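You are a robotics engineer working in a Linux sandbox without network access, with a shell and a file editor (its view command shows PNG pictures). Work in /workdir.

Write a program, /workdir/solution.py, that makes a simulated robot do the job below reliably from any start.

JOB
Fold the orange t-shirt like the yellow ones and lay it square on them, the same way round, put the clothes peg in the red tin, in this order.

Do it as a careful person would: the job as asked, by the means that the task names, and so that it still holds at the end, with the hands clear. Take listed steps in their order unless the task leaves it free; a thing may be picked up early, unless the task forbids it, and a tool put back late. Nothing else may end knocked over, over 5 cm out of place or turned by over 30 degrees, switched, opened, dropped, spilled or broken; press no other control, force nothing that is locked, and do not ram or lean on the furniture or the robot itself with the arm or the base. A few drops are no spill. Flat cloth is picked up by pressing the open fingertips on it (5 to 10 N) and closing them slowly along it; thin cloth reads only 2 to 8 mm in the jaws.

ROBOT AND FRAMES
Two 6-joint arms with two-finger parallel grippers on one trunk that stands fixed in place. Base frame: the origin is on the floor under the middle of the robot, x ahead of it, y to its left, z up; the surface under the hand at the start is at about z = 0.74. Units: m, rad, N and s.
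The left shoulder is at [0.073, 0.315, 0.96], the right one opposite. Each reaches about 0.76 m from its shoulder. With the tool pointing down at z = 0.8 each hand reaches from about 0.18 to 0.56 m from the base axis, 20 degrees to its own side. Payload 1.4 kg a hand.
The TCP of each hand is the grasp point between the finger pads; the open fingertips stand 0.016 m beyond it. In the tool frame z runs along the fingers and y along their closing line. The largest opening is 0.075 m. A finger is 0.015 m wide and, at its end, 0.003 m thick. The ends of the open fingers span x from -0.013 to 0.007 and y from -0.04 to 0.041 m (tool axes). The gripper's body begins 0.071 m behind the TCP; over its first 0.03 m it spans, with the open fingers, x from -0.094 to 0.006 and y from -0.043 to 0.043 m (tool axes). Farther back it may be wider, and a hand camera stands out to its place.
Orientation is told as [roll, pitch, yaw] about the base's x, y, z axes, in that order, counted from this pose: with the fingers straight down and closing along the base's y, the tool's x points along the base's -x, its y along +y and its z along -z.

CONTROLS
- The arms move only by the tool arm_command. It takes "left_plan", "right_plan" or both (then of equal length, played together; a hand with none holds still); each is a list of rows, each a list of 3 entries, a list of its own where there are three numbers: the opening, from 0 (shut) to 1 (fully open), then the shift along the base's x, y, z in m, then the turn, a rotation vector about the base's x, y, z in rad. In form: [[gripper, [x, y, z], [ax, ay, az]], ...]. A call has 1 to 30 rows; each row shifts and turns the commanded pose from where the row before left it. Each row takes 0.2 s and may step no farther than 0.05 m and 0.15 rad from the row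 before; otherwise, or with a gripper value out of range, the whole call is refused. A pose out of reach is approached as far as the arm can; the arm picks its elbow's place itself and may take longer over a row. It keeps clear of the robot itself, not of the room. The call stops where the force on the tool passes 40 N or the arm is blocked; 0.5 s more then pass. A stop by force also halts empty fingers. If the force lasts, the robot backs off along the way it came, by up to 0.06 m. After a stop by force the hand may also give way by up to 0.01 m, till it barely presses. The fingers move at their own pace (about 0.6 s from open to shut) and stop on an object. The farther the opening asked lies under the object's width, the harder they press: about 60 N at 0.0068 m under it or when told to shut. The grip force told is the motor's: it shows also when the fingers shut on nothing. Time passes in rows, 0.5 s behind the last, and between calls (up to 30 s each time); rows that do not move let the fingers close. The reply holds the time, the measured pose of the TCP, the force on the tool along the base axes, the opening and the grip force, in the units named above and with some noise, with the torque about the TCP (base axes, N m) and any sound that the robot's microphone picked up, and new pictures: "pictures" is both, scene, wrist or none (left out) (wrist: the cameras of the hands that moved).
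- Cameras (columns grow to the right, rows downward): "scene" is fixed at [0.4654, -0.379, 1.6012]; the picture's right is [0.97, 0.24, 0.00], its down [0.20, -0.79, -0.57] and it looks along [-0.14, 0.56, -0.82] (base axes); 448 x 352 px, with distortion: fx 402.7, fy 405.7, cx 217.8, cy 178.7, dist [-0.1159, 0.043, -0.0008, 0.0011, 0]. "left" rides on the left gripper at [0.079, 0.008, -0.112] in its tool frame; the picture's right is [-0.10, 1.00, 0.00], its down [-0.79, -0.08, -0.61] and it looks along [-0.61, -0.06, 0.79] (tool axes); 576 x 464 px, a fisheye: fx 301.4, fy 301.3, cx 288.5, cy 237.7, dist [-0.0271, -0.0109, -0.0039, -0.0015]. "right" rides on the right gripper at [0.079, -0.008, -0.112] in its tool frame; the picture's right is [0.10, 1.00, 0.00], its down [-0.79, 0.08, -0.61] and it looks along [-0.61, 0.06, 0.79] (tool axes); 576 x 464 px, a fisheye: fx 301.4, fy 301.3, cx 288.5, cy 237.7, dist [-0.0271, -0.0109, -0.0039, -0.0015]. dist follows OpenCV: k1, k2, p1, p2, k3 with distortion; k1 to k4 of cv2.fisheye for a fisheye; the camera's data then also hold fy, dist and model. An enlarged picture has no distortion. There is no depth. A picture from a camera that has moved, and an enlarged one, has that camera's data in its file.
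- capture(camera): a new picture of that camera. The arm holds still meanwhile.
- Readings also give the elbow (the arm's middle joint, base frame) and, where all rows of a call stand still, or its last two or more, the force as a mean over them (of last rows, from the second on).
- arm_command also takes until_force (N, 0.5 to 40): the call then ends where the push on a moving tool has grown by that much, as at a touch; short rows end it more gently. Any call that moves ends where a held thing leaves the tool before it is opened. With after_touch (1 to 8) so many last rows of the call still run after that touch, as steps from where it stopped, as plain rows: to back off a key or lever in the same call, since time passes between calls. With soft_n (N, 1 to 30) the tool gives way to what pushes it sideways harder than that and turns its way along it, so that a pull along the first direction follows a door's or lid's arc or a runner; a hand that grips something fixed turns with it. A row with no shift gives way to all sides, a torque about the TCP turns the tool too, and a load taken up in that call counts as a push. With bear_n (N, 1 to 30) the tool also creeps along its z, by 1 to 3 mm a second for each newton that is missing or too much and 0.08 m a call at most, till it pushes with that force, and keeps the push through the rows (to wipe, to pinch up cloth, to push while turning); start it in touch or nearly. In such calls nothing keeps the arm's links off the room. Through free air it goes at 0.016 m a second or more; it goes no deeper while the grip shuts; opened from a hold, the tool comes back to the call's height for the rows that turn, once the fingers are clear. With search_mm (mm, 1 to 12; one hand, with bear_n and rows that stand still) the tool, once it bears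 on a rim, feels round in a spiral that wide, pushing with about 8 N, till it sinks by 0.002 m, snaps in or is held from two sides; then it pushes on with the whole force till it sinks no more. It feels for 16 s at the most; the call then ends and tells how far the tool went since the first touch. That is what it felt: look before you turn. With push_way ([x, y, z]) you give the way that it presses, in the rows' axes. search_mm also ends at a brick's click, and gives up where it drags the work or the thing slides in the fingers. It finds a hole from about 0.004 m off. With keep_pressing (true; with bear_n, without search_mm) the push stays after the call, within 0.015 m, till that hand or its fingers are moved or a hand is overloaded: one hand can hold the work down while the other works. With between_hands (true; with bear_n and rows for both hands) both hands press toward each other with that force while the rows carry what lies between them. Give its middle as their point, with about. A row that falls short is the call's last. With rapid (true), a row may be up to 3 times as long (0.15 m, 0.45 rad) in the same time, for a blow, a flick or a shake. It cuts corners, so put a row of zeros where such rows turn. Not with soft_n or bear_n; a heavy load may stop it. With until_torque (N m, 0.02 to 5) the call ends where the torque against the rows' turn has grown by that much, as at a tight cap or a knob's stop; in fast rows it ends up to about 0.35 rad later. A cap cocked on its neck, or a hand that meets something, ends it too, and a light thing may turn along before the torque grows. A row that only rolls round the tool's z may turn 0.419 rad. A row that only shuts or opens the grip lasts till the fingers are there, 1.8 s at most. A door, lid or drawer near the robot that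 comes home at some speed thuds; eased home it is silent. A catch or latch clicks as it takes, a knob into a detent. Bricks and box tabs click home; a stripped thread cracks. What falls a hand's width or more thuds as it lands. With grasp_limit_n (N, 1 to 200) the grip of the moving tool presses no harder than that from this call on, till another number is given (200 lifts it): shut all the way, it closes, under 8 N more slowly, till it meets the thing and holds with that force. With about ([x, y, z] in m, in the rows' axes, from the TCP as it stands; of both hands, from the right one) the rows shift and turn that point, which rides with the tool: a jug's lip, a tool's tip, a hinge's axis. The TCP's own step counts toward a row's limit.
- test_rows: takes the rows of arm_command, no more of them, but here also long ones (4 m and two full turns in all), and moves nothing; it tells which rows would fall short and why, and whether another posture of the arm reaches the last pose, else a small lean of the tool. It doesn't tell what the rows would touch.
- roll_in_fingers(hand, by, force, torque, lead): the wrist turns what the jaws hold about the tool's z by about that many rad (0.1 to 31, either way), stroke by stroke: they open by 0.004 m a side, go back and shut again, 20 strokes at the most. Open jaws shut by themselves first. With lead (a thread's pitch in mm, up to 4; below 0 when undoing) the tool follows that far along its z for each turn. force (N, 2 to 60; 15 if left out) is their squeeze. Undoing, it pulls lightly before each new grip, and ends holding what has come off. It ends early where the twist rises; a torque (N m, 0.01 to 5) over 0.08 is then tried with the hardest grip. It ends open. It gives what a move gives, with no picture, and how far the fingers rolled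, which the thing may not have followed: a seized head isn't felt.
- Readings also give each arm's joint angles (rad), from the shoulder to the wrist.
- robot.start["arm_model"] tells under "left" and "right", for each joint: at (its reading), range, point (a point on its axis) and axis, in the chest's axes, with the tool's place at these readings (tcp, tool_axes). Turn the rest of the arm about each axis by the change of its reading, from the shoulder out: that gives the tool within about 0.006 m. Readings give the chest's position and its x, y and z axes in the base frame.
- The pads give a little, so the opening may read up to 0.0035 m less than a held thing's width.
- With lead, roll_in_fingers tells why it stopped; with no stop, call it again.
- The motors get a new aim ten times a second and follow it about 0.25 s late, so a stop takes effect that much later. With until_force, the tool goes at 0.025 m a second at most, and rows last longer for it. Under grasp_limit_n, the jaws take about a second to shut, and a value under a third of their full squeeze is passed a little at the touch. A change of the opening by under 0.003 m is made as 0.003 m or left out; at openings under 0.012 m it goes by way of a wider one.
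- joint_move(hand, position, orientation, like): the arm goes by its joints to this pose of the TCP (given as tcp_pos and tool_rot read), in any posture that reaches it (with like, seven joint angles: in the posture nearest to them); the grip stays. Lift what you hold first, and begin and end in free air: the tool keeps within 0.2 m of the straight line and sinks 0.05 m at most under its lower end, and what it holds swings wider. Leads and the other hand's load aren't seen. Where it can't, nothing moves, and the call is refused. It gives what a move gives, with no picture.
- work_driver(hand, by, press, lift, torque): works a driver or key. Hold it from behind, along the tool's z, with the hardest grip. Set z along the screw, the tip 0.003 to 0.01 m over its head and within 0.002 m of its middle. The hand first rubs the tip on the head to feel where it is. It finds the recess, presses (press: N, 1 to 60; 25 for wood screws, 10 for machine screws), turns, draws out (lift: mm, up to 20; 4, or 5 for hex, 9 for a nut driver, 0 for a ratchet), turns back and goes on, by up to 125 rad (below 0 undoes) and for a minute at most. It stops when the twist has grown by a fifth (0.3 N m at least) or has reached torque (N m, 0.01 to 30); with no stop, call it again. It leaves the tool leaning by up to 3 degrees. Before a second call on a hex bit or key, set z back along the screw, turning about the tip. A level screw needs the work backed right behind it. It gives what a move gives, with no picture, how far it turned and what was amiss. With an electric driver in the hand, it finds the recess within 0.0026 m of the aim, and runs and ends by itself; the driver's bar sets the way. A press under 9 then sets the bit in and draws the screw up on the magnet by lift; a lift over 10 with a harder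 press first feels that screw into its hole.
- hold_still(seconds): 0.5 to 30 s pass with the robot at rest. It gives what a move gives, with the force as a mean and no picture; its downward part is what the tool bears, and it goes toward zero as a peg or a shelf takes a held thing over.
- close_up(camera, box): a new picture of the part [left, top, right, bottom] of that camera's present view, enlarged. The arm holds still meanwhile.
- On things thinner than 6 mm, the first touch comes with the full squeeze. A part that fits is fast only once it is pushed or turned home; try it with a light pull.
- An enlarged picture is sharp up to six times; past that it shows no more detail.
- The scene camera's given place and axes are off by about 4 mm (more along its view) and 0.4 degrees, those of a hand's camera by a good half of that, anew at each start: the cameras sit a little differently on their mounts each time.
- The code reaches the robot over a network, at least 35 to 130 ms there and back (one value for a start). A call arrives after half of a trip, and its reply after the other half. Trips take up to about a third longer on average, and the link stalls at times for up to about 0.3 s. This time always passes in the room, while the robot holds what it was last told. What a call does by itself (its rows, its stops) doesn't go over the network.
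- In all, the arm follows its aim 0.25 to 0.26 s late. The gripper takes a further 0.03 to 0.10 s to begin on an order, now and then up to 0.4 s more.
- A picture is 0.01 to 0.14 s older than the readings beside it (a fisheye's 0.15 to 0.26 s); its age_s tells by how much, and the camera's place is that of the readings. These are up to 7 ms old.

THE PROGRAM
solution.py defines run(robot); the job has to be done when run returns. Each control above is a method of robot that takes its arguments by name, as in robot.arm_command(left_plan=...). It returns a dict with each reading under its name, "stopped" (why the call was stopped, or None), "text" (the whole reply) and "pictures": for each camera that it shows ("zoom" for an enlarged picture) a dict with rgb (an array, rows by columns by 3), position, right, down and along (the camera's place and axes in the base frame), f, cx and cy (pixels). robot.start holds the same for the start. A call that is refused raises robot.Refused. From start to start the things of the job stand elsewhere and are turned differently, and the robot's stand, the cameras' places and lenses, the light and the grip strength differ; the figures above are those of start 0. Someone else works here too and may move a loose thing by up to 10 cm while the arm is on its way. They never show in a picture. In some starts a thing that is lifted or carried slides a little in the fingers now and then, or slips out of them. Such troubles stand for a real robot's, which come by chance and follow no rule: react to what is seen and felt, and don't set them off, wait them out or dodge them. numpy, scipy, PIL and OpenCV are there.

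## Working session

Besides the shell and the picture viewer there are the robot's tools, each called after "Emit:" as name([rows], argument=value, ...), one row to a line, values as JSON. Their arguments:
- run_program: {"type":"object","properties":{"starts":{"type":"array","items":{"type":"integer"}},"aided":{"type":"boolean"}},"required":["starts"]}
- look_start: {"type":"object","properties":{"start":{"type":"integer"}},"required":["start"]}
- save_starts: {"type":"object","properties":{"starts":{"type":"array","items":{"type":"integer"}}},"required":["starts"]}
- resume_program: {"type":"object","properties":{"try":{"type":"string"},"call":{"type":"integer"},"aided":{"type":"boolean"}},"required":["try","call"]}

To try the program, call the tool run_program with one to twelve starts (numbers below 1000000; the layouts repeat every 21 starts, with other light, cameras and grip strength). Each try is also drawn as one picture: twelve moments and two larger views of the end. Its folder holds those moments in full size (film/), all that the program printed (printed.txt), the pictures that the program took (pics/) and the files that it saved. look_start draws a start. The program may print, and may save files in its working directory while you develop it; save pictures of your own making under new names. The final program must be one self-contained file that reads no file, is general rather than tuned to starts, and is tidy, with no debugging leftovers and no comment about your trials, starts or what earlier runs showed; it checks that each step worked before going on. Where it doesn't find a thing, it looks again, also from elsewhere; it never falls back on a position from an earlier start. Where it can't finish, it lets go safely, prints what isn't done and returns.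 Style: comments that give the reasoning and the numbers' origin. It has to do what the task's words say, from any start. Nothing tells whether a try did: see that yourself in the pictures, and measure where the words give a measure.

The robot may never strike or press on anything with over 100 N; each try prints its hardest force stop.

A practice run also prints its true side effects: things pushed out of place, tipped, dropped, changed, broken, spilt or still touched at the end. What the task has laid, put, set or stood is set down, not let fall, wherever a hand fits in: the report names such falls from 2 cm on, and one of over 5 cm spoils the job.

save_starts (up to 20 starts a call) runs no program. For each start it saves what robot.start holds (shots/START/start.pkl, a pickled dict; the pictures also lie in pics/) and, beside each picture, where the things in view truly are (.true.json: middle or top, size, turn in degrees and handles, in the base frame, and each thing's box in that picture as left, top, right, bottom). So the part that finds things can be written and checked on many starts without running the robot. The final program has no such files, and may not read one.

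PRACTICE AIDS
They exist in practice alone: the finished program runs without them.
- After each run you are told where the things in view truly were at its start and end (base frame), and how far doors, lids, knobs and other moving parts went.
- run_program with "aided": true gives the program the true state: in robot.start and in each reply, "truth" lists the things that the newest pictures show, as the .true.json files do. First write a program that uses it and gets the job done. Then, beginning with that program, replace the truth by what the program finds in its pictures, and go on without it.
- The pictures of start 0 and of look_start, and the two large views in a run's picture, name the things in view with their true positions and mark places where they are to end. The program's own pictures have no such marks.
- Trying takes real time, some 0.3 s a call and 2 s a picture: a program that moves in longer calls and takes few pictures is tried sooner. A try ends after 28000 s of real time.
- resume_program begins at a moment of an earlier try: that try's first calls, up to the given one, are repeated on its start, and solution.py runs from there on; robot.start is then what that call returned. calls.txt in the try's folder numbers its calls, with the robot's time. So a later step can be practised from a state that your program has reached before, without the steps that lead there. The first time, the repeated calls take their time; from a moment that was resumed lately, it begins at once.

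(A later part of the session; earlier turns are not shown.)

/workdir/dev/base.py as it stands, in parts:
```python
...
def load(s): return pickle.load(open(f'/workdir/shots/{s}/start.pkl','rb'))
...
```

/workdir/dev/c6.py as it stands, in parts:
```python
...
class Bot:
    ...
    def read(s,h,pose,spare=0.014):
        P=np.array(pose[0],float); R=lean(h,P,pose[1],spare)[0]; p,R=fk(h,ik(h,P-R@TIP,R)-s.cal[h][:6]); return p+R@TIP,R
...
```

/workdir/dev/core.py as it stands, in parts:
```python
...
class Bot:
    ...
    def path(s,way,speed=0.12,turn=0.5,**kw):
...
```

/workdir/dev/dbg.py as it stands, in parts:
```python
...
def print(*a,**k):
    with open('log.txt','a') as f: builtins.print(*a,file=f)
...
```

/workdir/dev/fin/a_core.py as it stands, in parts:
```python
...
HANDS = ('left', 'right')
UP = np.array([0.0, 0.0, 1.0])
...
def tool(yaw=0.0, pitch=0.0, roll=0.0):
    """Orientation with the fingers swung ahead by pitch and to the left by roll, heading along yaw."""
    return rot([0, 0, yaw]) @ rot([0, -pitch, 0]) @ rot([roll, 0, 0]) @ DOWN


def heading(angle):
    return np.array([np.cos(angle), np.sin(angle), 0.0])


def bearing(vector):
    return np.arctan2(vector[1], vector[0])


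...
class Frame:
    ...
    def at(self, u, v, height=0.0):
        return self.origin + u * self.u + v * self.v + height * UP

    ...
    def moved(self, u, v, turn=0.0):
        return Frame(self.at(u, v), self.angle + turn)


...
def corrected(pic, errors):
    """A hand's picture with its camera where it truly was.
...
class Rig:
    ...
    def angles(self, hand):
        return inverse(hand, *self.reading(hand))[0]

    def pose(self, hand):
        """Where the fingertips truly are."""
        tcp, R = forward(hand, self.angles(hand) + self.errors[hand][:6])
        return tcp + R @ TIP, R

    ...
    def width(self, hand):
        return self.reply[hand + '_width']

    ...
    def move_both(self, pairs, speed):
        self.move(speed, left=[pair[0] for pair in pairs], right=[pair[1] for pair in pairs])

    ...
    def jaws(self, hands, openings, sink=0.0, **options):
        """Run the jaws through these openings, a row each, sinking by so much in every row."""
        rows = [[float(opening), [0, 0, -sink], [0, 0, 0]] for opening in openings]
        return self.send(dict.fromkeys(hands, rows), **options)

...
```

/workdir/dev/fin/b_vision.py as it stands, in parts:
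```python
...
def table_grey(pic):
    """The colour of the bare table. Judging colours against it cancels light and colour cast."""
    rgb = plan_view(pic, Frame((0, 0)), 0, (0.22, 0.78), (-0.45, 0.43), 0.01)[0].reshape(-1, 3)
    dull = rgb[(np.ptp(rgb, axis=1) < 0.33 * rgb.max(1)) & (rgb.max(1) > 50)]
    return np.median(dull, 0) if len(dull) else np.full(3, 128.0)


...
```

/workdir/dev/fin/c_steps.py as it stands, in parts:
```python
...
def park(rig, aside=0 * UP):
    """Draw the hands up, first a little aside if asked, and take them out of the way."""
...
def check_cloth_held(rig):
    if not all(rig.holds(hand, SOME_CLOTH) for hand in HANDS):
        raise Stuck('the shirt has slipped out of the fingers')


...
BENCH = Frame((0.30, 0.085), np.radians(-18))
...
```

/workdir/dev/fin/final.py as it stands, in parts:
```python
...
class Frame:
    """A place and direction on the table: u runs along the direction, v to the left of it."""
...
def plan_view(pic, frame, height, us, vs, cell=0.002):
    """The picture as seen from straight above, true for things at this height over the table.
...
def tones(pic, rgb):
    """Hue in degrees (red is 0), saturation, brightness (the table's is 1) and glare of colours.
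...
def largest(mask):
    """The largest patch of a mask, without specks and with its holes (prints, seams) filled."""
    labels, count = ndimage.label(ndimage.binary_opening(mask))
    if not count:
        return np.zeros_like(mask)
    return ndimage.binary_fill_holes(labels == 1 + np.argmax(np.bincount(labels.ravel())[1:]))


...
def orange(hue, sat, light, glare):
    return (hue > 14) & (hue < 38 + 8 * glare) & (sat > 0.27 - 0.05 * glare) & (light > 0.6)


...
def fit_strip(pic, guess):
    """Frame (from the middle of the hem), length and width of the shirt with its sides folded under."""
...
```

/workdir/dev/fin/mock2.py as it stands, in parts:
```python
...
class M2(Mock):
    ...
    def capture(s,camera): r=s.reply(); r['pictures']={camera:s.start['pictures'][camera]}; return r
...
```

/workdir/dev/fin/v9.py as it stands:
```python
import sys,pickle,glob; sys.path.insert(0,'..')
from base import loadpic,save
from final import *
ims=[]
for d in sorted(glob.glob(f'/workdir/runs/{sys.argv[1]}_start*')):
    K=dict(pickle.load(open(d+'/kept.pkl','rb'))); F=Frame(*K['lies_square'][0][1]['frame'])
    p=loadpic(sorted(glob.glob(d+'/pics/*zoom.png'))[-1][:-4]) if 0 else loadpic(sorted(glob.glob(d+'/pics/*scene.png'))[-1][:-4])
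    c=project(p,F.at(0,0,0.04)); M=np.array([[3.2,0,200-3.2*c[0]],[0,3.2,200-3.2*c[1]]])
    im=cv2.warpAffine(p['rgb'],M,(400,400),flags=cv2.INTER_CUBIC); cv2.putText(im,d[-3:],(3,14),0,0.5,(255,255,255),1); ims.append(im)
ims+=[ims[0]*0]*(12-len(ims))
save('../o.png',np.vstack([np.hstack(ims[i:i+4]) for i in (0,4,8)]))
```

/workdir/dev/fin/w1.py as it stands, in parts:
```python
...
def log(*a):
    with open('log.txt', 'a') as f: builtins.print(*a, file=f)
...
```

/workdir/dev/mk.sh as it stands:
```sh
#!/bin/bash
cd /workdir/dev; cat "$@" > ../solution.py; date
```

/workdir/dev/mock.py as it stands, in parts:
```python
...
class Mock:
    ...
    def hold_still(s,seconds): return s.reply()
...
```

View /workdir/dev/o.png

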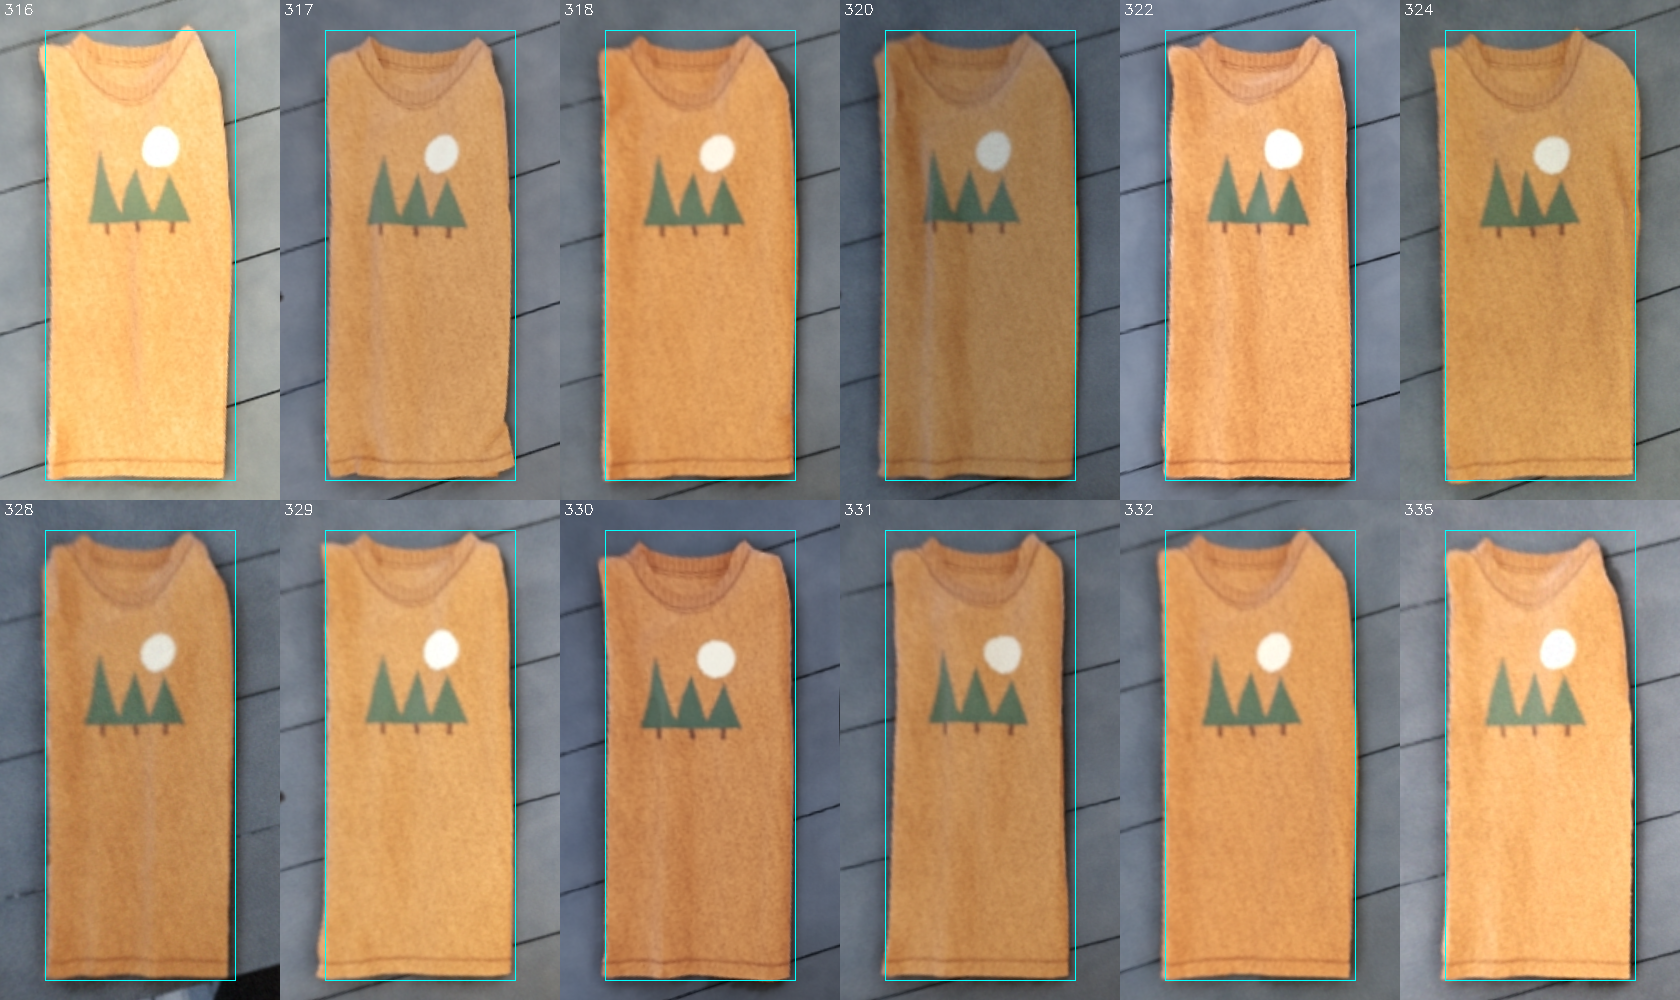

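```bash
cd /workdir/dev/fin; python3 v9.py 031
```

```text
(no output)
```

View /workdir/dev/o.png

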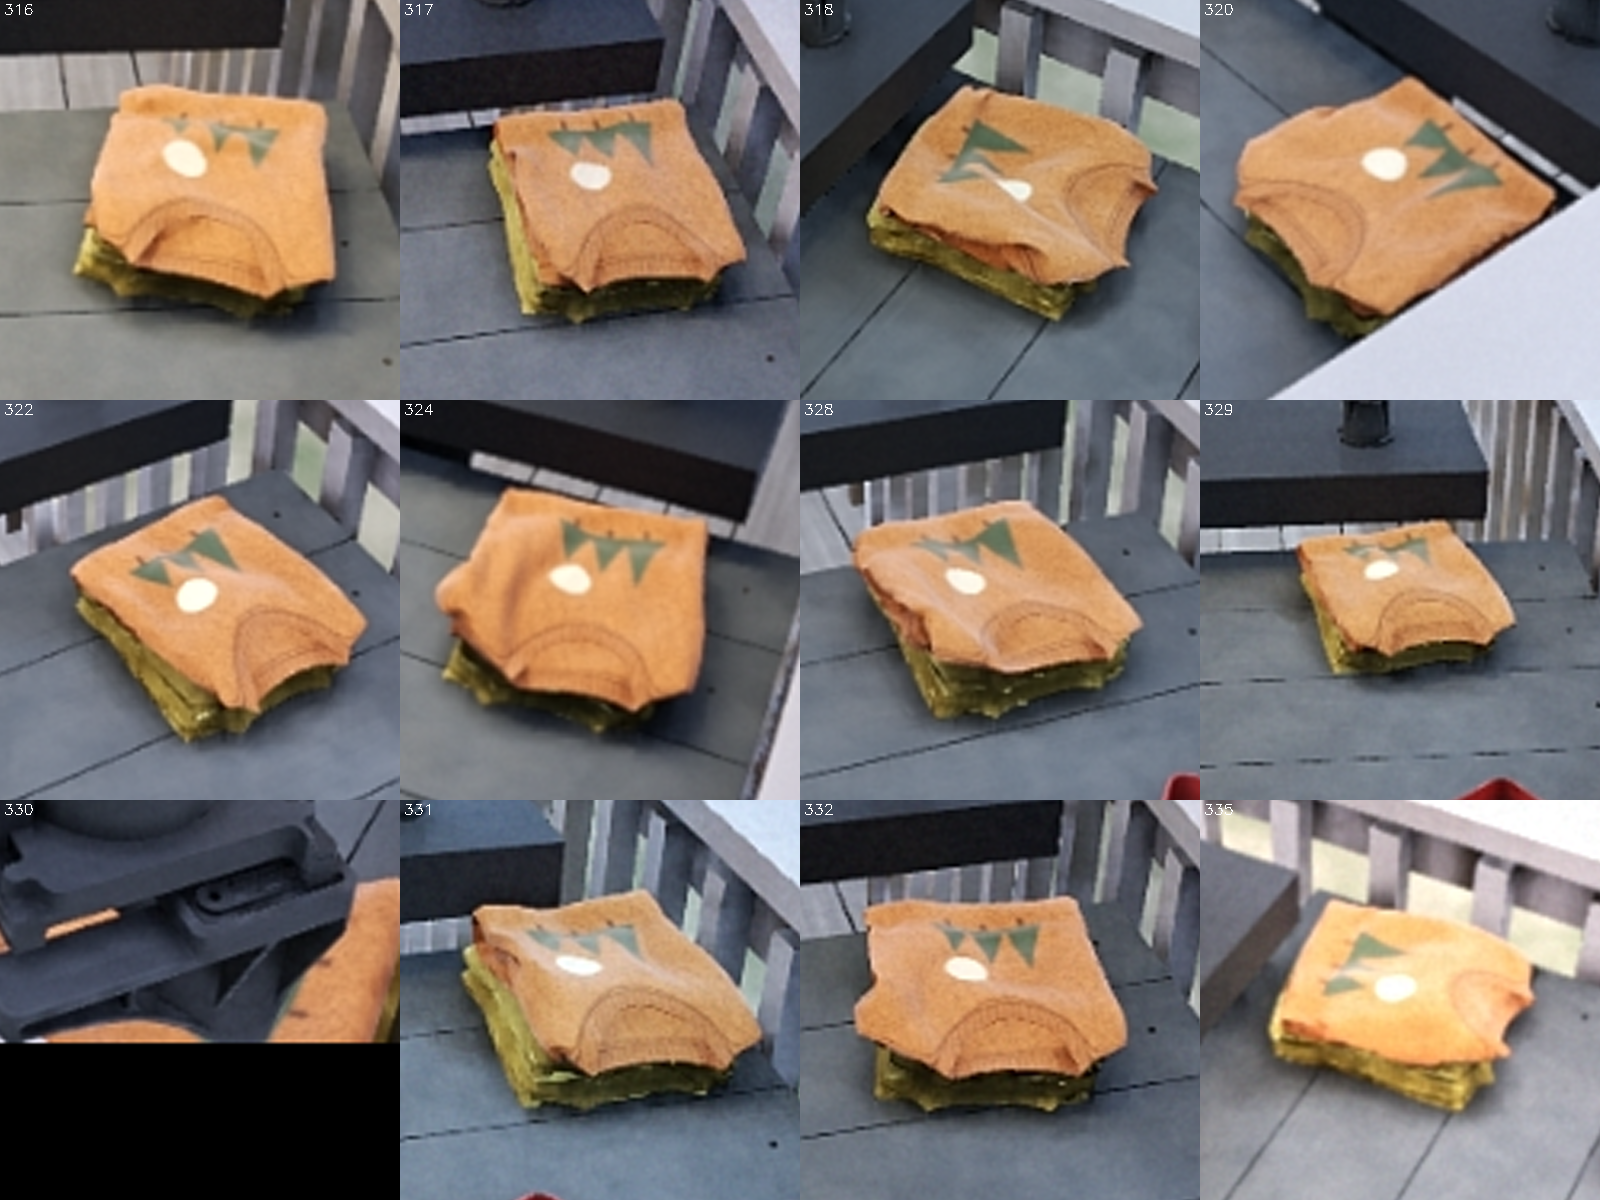

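View /workdir/runs/031_start324/film.png

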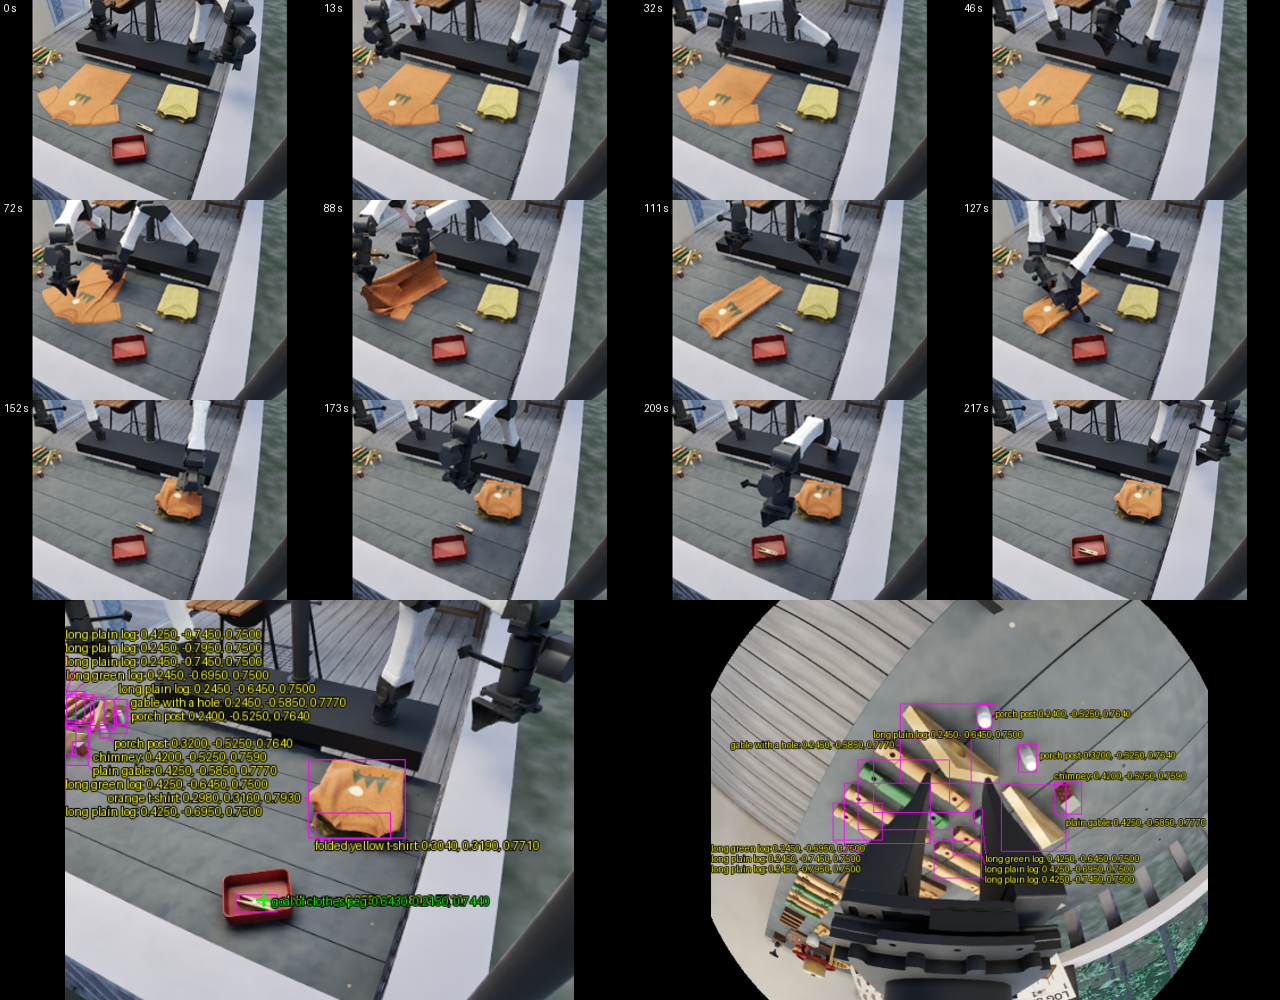

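```bash
cd /workdir/dev/fin; ls -d /workdir/runs/*/kept.pkl | cut -d/ -f4 | cut -d_ -f1 | uniq -c; cat /workdir/runs/031_start324/log.txt | cut -c1-220
```

```text
     12 021
      6 022
      4 023
     12 024
     10 025
     10 026
     12 027
     12 031
  2.7 fold_sides:986 l[203,549,999] r[0,-5,57] F-1.9 w14.5 r[216,-524,929] r[-1,0,-51] F-1.2 w14.9 
   fit_shirt F(0.195,-0.200,3.4) m=0.08
  7.6 calibrate:890 r[378,-137,939] r[1,-15,-69] F-1.7 w14.9 
 11.5 calibrate:890 r[407,-185,940] r[0,0,-2] F-1.1 w14.9 
 14.7 calibrate:890 r[510,-74,900] r[-1,-34,21] F0.8 w14.9 
 18.2 calibrate:890 r[392,-263,891] r[0,-40,69] F-0.5 w14.9 
 21.7 calibrate:890 r[303,14,939] r[1,-16,71] F-1.9 w14.9 
 27.0 calibrate:894 r[216,-525,929] r[-1,-1,-51] F-0.6 w14.9 
 32.0 calibrate:890 l[369,-192,939] r[-24,-5,43] F-2.9 w14.5 
 35.5 calibrate:890 l[255,-88,892] r[0,6,1] F0.8 w14.5 
 40.4 calibrate:890 l[422,-58,926] r[9,-14,-90] F-1.2 w14.5 
 43.4 calibrate:890 l[425,9,897] r[2,-38,-109] F1.4 w14.5 
 46.5 calibrate:890 l[234,103,945] r[1,-26,-87] F1.7 w14.5 
   solve_errors (F(0.195,-0.181,3.3), [[0.8, -0.9, 0.8, -1.7, 0.9, 0.5], [0.1, 0.0, -0.2, 2.0, 0.3, 0.0]])
 54.5 take_up:918 l[246,-89,859] r[-2,12,2] F-1.0 w41.5 r[500,-315,900] r[1,-26,0] F-0.2 w40.9 
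   match F(0.195,-0.181,3.3) F(0.195,-0.183,3.3) m=0.08
 57.5 pinch:834 l[221,-94,758] r[-2,20,3] F0.7 w41.5 
 59.2 pinch:835 l[222,-95,747] r[-3,19,2] F8.4 w41.5 
 66.6 pinch:837 l[222,-94,747] r[-3,19,2] F9.7 w5.6 
 68.1 pinch:839 l[220,-90,759] r[-2,20,3] F-1.3 w2.9 
 69.6 take_up:934 l[228,-86,770] r[-33,19,-2] F-1.7 w2.9 
 71.7 take_up:940 r[595,-98,884] r[0,-25,12] F-0.6 w40.9 
   match F(0.195,-0.181,3.3) F(0.180,-0.171,2.2) m=0.03
 74.9 pinch:834 r[576,-70,758] r[-1,-20,13] F1.4 w40.9 
 76.6 pinch:835 r[576,-70,745] r[-1,-20,14] F9.7 w40.9 
 79.6 pinch:837 r[576,-70,745] r[-1,-21,14] F9.0 w3.2 
 80.5 pinch:839 r[576,-70,756] r[-1,-21,14] F-1.7 w3.2 
 84.5 lay_on_sides:967 l[293,103,1070] r[-15,-17,-18] F-2.0 w2.9 r[635,-2,1100] r[34,-59,-28] F-1.9 w3.2 
 88.4 lay_on_sides:973 l[243,-105,900] r[-28,13,-19] F-0.5 w2.9 r[591,-221,902] r[0,-30,-3] F0.5 w3.2 
 92.0 lay_on_sides:977 l[303,81,759] r[-2,12,-19] F1.1 w2.9 r[654,-29,769] r[6,-41,-8] F0.8 w3.2 
 92.9 lay_on_sides:979 l[304,83,756] r[-2,12,-19] F1.5 w25.8 r[661,-27,773] r[7,-43,-9] F1.2 w26.2 
 98.8 park:759 l[195,550,1001] r[0,-6,57] F-1.5 w25.8 r[220,-528,931] r[-1,1,-52] F-0.4 w26.2 
   fit_pile F(0.315,0.310,5.7) m=0.05
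103.5 locate:808 l[315,305,997] r[6,-4,-84] F-1.5 w14.9 
   fit_pile F(0.299,0.326,8.6) m=0.05
109.4 measure_strip:1000 r[415,-67,1007] r[-13,-6,71] F-2.5 w26.2 
   fit_strip (F(0.256,0.022,-18.1), np.float64(0.45041253112985524), np.float64(0.19874889512282773))
   plate_overlap 0.0
114.3 lift_strip:1065 l[495,52,866] r[2,-37,-109] F-0.7 w22.8 r[435,-144,869] r[2,-39,71] F1.0 w22.2 
116.2 pinch:834 l[483,15,768] r[1,-39,-110] F0.6 w67.3 r[441,-107,762] r[3,-38,68] F0.6 w67.8 
118.1 pinch:835 l[484,15,747] r[2,-39,-109] F9.2 w67.3 r[446,-105,749] r[1,-39,72] F8.1 w67.6 
127.1 pinch:837 l[482,15,747] r[1,-39,-109] F7.8 w7.9 r[446,-105,748] r[1,-39,72] F9.2 w6.7 
128.1 pinch:839 l[481,16,755] r[0,-39,-109] F-1.8 w7.6 r[445,-105,760] r[2,-39,71] F-1.8 w6.5 
131.8 lift_strip:1071 l[466,23,1031] r[18,-50,-121] F-0.7 w7.6 r[428,-102,1030] r[2,-49,70] F-2.2 w6.5 
   fit_pile F(0.313,0.311,6.9) m=0.05
135.5 lay_strip:1084 l[431,398,1011] r[27,-51,-89] F-0.4 w7.6 r[451,268,1004] r[-30,-63,118] F-3.5 w6.1 
140.6 lay_strip:1088 l[221,380,823] r[-6,-16,-80] F-0.7 w7.5 r[237,248,825] r[8,-50,89] F0.3 w6.1 
142.0 lay_strip:1090 l[222,385,822] r[-5,-14,-80] F-0.6 w29.5 r[237,249,825] r[8,-50,89] F1.5 w30.1 
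144.2 lay_strip:1091 l[229,412,942] r[0,-14,-74] F-1.1 w29.5 r[248,219,942] r[8,-51,91] F-1.3 w30.1 
150.0 fold_onto_pile:1126 l[236,371,941] r[1,4,-37] F-2.3 w29.5 r[215,-528,932] r[-2,2,-53] F-0.7 w30.1 
152.4 smooth_fold:1099 l[206,349,813] r[-1,17,9] F0.6 w74.5 
154.1 smooth_fold:1100 l[213,354,794] r[0,15,9] F6.0 w74.4 
155.5 smooth_fold:1101 l[219,355,861] r[0,14,8] F-1.1 w74.5 
157.0 smooth_fold:1099 l[218,275,815] r[-1,17,8] F1.5 w74.5 
158.8 smooth_fold:1100 l[227,274,790] r[-1,15,9] F3.9 w74.5 
160.1 smooth_fold:1101 l[230,275,858] r[-1,14,8] F-1.7 w74.5 
163.5 fold_onto_pile:1131 l[296,325,996] r[7,-2,-81] F-2.3 w74.5 
   lies_square True
   fit_tin F(0.647,0.205,123.1) m=0.04
167.1 locate:808 l[554,220,920] r[9,-5,-97] F-1.2 w44.5 
   fit_tin F(0.638,0.224,-56.9) m=0.04
   peg_in_tin False
   fit_peg F(0.512,0.214,84.8) m=0.08
171.8 locate:808 l[471,222,932] r[-1,-14,-13] F1.2 w44.5 
   fit_peg F(0.517,0.245,-95.2) m=0.15
177.0 take_peg:1223 l[507,246,799] r[-4,-4,91] F0.9 w44.5 
   fit_peg F(0.479,0.267,-72.0) m=0.41
179.6 take_peg:1227 l[528,247,909] r[-9,-3,91] F-2.0 w44.5 
   fit_tin F(0.647,0.205,122.9) m=0.04
180.8 locate:808 l[540,237,918] r[-7,-2,80] F-2.3 w44.5 
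   fit_tin F(0.635,0.229,-56.9) m=0.05
   peg_in_tin False
   fit_peg F(0.484,0.262,71.6) m=0.08
185.3 locate:808 l[477,262,932] r[-1,-6,-5] F1.9 w44.5 
   fit_peg F(0.486,0.284,71.6) m=0.11
190.2 take_peg:1223 l[479,285,798] r[12,0,71] F-0.8 w44.5 
   fit_peg F(0.478,0.283,74.5) m=0.03
192.5 take_peg:1230 l[480,280,769] r[10,1,72] F0.6 w44.5 
194.3 take_peg:1232 l[482,283,743] r[9,0,72] F4.2 w44.5 
195.0 take_peg:1233 l[481,282,744] r[9,0,72] F2.2 w44.5 
197.4 take_peg:1234 l[473,284,745] r[11,0,72] F0.2 w16.3 
198.9 take_peg:1235 l[479,283,844] r[9,0,72] F-0.7 w16.3 
   plan_release [0.635 0.229 0.755]
201.5 put_in_tin:1250 l[630,230,802] r[-15,1,98] F0.6 w16.3 
202.2 put_in_tin:1250 l[634,229,804] r[-16,1,99] F-0.7 w16.3 
   tin_is_there True
205.2 put_in_tin:1257 l[638,229,761] r[-17,2,99] F0.9 w16.3 
206.2 put_in_tin:1263 l[639,228,761] r[-18,2,99] F1.4 w31.3 
208.9 put_in_tin:1266 l[635,227,911] r[-21,3,98] F-0.5 w31.3 
   fit_tin F(0.647,0.205,123.0) m=0.04
210.8 locate:808 l[532,240,918] r[-6,-3,78] F1.4 w45.3 
   fit_tin F(0.637,0.231,123.1) m=0.04
   peg_in_tin True
217.2 park:759 l[200,551,1002] r[0,-7,57] F-2.4 w45.3 
```

```bash
cd /workdir/dev/fin; for r in 021 022 023 024 025 026 027 031; do d=$(ls -d /workdir/runs/${r}_start* | head -1); echo "== $r"; grep -E "over_bench\(-0|^HEM|length = max" $d/solution.py | tr -d '\n' | tr -s ' ' | cut -c1-600; echo; done
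cat > s1.py <<'E'
import sys,pickle,glob,re; sys.path.insert(0,'..')
from base import loadpic,save
from final import *
def strip_stats(d):
    K=dict(pickle.load(open(d+'/kept.pkl','rb')))
    if 'fit_strip' not in K: return None
    a=K['fit_strip'][0]; r=fit_strip(a[0],Frame(*a[1]['frame']))
    if not r: return None
    F=r[0]
    rgb,u,v=plan_view(a[0],F,0.008,(-0.02,0.48),(-0.14,0.14),0.001); hue,sat,light,glare=tones(a[0],rgb); m=largest(orange(hue,sat,light,glare))
    sun=largest(m&(sat<0.2)&(light>1.0)&(u>0.25)&(u<0.4))
    su,sv=u[sun].mean(),v[sun].mean()
    def e(x):
        i=int((x+0.02)*1e3); return v[i][m[i]].max(),v[i][m[i]].min()
    return dict(F=F,su=su,sv=sv,hem=e(0.04),mid=e(0.22),sh=e(0.35),top=e(0.40))
def packet_stats(d):
    K=dict(pickle.load(open(d+'/kept.pkl','rb')))
    if 'lies_square' not in K: return None
    a=K['lies_square'][0]; F=Frame(*a[1]['frame'])
    rgb,u,v=plan_view(a[0],F,0.06,(-0.17,0.17),(-0.17,0.17),0.001); hue,sat,light,glare=tones(a[0],rgb); m=largest(orange(hue,sat,light,glare))
    sun=largest(m&(sat<0.2)&(light>1.0)&(u>-0.05)&(u<0.07))
    far=m&(u>0); near=m&(u<-0.05)
    return dict(sv=v[sun].mean(),su=u[sun].mean(),far=(v[far].max(),v[far].min()),near=(v[near].max(),v[near].min()),u=(np.percentile(u[m],99),np.percentile(u[m],1)))
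if __name__=='__main__':
  for r in sys.argv[1:]:
    for d in sorted(glob.glob(f'/workdir/runs/{r}_start*')):
        s=strip_stats(d); p=packet_stats(d)
        if not s or not p: continue
        n=int(d.split('start')[1]); f=lambda x:'%4.0f'%(x*1e3)
        print(r,n,'L%2d'%(n%21),'w',f(s['hem'][0]-s['hem'][1]),f(s['mid'][0]-s['mid'][1]),f(s['sh'][0]-s['sh'][1]),' sun->L,R',f(s['sh'][0]-s['sv']),f(s['sv']-s['sh'][1]),' packet far',f(p['far'][0]),f(p['far'][1]),'w',f(p['far'][0]-p['far'][1]),'sun->L,R',f(p['far'][0]-p['sv']),f(p['sv']-p['far'][1]),'near',f(p['near'][0]),f(p['near'][1]),'u',f(p['u'][0]),f(p['u'][1]))
E
python3 s1.py 021 022 023 024 025 026 027 031
```

```text
== 021

== 022

== 023

== 024

== 025

== 026

== 027
HEM, SHOULDER = np.array([0.03, 0.087]), np.array([0.40, 0.087]) length = max(np.linalg.norm(shoulder - hem), 0.365) + 0.008 rig.move_both([over_bench(-0.04, 0.31, 0.03), over_bench(-0.125, 0.235, 0.01, -0.3), over_bench(-0.2, 0.16, 0, -0.45)], 0.1) rig.move_both([over_bench(-0.17, 0.155, 0, -0.35), over_bench(-0.08, 0.09, 0, -0.1), over_bench(-0.02, 0.03), over_bench(0, 0.018)], 0.1)

== 031
HEM, SHOULDER = np.array([0.03, 0.087]), np.array([0.40, 0.087]) length = max(np.linalg.norm(shoulder - hem), 0.365) + 0.008 rig.move_both([over_bench(-0.04, 0.31, 0.03), over_bench(-0.125, 0.235, 0.01, -0.3), over_bench(-0.2, 0.16, 0, -0.45)], 0.1) rig.move_both([over_bench(-0.17, 0.155, 0, -0.35), over_bench(-0.08, 0.09, 0, -0.1), over_bench(-0.02, 0.03), over_bench(0, 0.018)], 0.1)
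Traceback (most recent call last):
  File "/workdir/dev/fin/s1.py", line 27, in <module>
    s=strip_stats(d); p=packet_stats(d)
  File "/workdir/dev/fin/s1.py", line 5, in strip_stats
    K=dict(pickle.load(open(d+'/kept.pkl','rb')))
ValueError: dictionary update sequence element #0 has length 8; 2 is required
```

```bash
cd /workdir/dev/fin; python3 s1.py 027 031; python3 - <<'E'
import pickle,glob
for r in ('024','025','026'):
    d=sorted(glob.glob(f'/workdir/runs/{r}_start*'))[0]
    K=pickle.load(open(d+'/kept.pkl','rb')); print(r,type(K),len(K),[ (type(k), list(k.keys()) if isinstance(k,dict) else len(k)) for k in K][:3])
E
grep -n -i -E "0\.16|turn" /workdir/runs/026_start*/solution.py | grep -i -E "bench|swing" | head -5
```

```text
027 300 L 6 w  188  191  188  sun->L,R  113   75  packet far   91 -114 w  205 sun->L,R  nan  nan near   97 -100 u  109 -110
027 301 L 7 w  183  180  177  sun->L,R   89   88  packet far   88  -89 w  177 sun->L,R  122   55 near   87  -96 u  111 -107
027 302 L 8 w  203  195  189  sun->L,R  110   79  packet far   96 -110 w  206 sun->L,R  124   82 near   99 -106 u  106 -111
027 303 L 9 w  186  191  187  sun->L,R  nan  nan  packet far  106 -101 w  207 sun->L,R  nan  nan near   93  -98 u  105 -112
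027 304 L10 w  185  183  183  sun->L,R  nan  nan  packet far   94 -121 w  215 sun->L,R  nan  nan near   92 -100 u  106 -108
027 305 L11 w  195  199  199  sun->L,R  115   84  packet far  107 -121 w  228 sun->L,R  129   99 near   97 -120 u  105 -110
027 306 L12 w  175  177  180  sun->L,R  111   69  packet far   96  -98 w  194 sun->L,R  124   70 near   88  -87 u  104 -112
027 307 L13 w  184  198  195  sun->L,R  111   84  packet far  101 -112 w  213 sun->L,R  138   75 near   97 -113 u  111 -106
027 308 L14 w  189  196  197  sun->L,R  115   82  packet far  105 -119 w  224 sun->L,R  130   94 near   99  -99 u  109 -103
027 309 L15 w  186  184  186  sun->L,R  103   83  packet far   95 -102 w  197 sun->L,R  111   86 near   95  -91 u   96 -117
027 310 L16 w  196  188  188  sun->L,R  nan  nan  packet far  103  -98 w  201 sun->L,R  nan  nan near   92 -107 u  100 -113
027 311 L17 w  182  185  184  sun->L,R  nan  nan  packet far   94 -123 w  217 sun->L,R  121   96 near   84 -112 u  106 -113
031 316 L 1 w  178  183  180  sun->L,R  114   66  packet far  100 -101 w  201 sun->L,R  127   74 near   90  -91 u  118 -102
031 317 L 2 w  185  183  180  sun->L,R  114   66  packet far   93  -94 w  187 sun->L,R  117   70 near   97  -91 u  110  -98
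031 318 L 3 w  193  196  192  sun->L,R  122   70  packet far  101 -119 w  220 sun->L,R  nan  nan near   97 -103 u  117  -99
031 320 L 5 w  197  197  195  sun->L,R  nan  nan  packet far  106 -118 w  224 sun->L,R  nan  nan near   92 -112 u  118  -97
031 322 L 7 w  190  179  177  sun->L,R  113   64  packet far   95  -93 w  188 sun->L,R  nan  nan near   90  -88 u  108 -107
031 324 L 9 w  191  197  203  sun->L,R  114   89  packet far  111 -122 w  233 sun->L,R  122  111 near  101 -100 u  106 -109
031 328 L13 w  184  187  192  sun->L,R  nan  nan  packet far   91 -126 w  217 sun->L,R  nan  nan near   90 -108 u  110 -114
031 329 L14 w  195  188  187  sun->L,R  116   71  packet far   95  -96 w  191 sun->L,R  124   67 near   93  -94 u  118  -90
031 330 L15 w  187  189  188  sun->L,R  nan  nan  packet far  112 -102 w  214 sun->L,R  nan  nan near  101  -95 u  104 -102
031 331 L16 w  183  170  171  sun->L,R   55  116  packet far   95  -86 w  181 sun->L,R  123   58 near   90  -84 u  108 -104
031 332 L17 w  192  196  192  sun->L,R  nan  nan  packet far  105 -118 w  223 sun->L,R  nan  nan near   98 -102 u  105 -112
031 335 L20 w  187  185  175  sun->L,R  108   67  packet far   95  -97 w  192 sun->L,R  130   62 near   96  -92 u  116  -98
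024 <class 'dict'> 8 [(<class 'str'>, 5), (<class 'str'>, 3), (<class 'str'>, 4)]
025 <class 'dict'> 11 [(<class 'str'>, 5), (<class 'str'>, 3), (<class 'str'>, 4)]
026 <class 'dict'> 12 [(<class 'str'>, 5), (<class 'str'>, 3), (<class 'str'>, 4)]/workdir/dev/fin/s1.py:23: RuntimeWarning: Mean of empty slice.
  return dict(sv=v[sun].mean(),su=u[sun].mean(),far=(v[far].max(),v[far].min()),near=(v[near].max(),v[near].min()),u=(np.percentile(u[m],99),np.percentile(u[m],1)))
numpy/_core/_methods.py:144: RuntimeWarning: invalid value encountered in scalar divide
  ret = ret.dtype.type(ret / rcount)
/workdir/dev/fin/s1.py:12: RuntimeWarning: Mean of empty slice.
  su,sv=u[sun].mean(),v[sun].mean()
```

```bash
cd /workdir/dev/fin; cat mk.sh; cp a_core.py /tmp/a0.py; cp b_vision.py /tmp/b0.py; cp c_steps.py /workdir/dev/fin/c_steps_run31.py
cat > w2.py <<'E'


# ---- experiment: strip width
import random
VAR = random.SystemRandom().choice('AB')
HEM, SHOULDER = np.array([0.03, 0.084]), np.array([0.40, 0.083])
def _tr(rig, tag, cams=('scene',)):
    for c in cams:
        r = rig.robot.capture(camera=c)
        p = r['pictures'][c]
        if c != 'scene':
            p = corrected(dict(p, hand=c, q=rig.angles(c), width=rig.width(c)), rig.errors[c]); p['grey'] = table_grey(p)
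        EX.setdefault('pics', {})[tag, c] = p
        for t in r.get('truth') or []:
            if 'orange' in t['name']: EX[tag] = t
    EX[tag + '_hands'] = [rig.pose(h) for h in HANDS]
    pickle.dump(EX, open('ex.pkl', 'wb'))
EX = {'var': VAR}
def lay_on_sides(rig):
    log('VAR', VAR)
    hem, shoulder = (rig.pose(hand)[0] for hand in HANDS)
    start, angle = Frame((hem + shoulder) / 2).origin, bearing(shoulder - hem)
    length = max(np.linalg.norm(shoulder - hem), 0.365) + 0.008
    def line(middle, angle, rise, pitch, roll):
        half = heading(angle) * np.sqrt(length ** 2 - rise ** 2) / 2 + rise / 2 * UP
        return (middle - half, tool(angle, pitch, roll)), (middle + half, tool(angle + 0.25, 0.55))
    def over_bench(v, height, rise=0.0, roll=0.0):
        return line(BENCH.at(length / 2, v, height), BENCH.angle, rise, -0.25, roll)
    top = BENCH.at(length / 2 - 0.02, 0.03)
    lift = [line(start + (top - start) * k + (0.1 + 0.25 * k) * UP, angle + (BENCH.angle - angle) * k,
                 0.05 * k, -0.3 + 0.05 * k, -0.5 * (1 - k)) for k in (0.25, 0.5, 0.75, 1)]
    rig.move_both([line(start + [0, 0.01, 0.08], angle - 0.05, 0, -0.3, -0.55)] + lift, 0.15)
    check_cloth_held(rig)
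    _tr(rig, 'top')
    if VAR == 'A':
        rig.move_both([over_bench(-0.02, 0.31, 0.03), over_bench(-0.102, 0.232, 0.01, -0.3), over_bench(-0.187, 0.147, 0, -0.45)], 0.1)
        _tr(rig, 'turn')
        rig.move_both([over_bench(-0.16, 0.143, 0, -0.35), over_bench(-0.075, 0.085, 0, -0.1), over_bench(-0.02, 0.03), over_bench(0, 0.018)], 0.1)
    else:
        rig.move_both([over_bench(-0.02, 0.31, 0.03), over_bench(-0.1, 0.235, 0.01, -0.3), over_bench(-0.175, 0.16, 0, -0.45)], 0.1)
        _tr(rig, 'turn')
        rig.move_both([over_bench(-0.15, 0.15, 0, -0.35), over_bench(-0.07, 0.085, 0, -0.1), over_bench(-0.02, 0.03), over_bench(0, 0.018)], 0.1)
    rig.robot.hold_still(seconds=0.6)
    _tr(rig, 'end', ('scene', 'left', 'right'))
    rig.jaws(HANDS, [0.35])
    park(rig, aside=0.015 * BENCH.v)
    _tr(rig, 'strip')
    return BENCH.moved(-HEM[0], -0.08)
def stow_peg(rig, pile): pass
E
cat w1.py w2.py > w12.py; ./mk.sh w12.py; python3 -c "import ast;ast.parse(open('/workdir/solution.py').read())"; tail -3 /workdir/solution.py
```

```text
#!/bin/bash
cd /workdir/dev/fin; cat a_core.py b_vision.py c_steps.py > final.py; cat final.py "$@" > ../../solution.py; date
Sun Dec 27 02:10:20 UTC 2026
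    _tr(rig, 'strip')
    return BENCH.moved(-HEM[0], -0.08)
def stow_peg(rig, pile): pass
```

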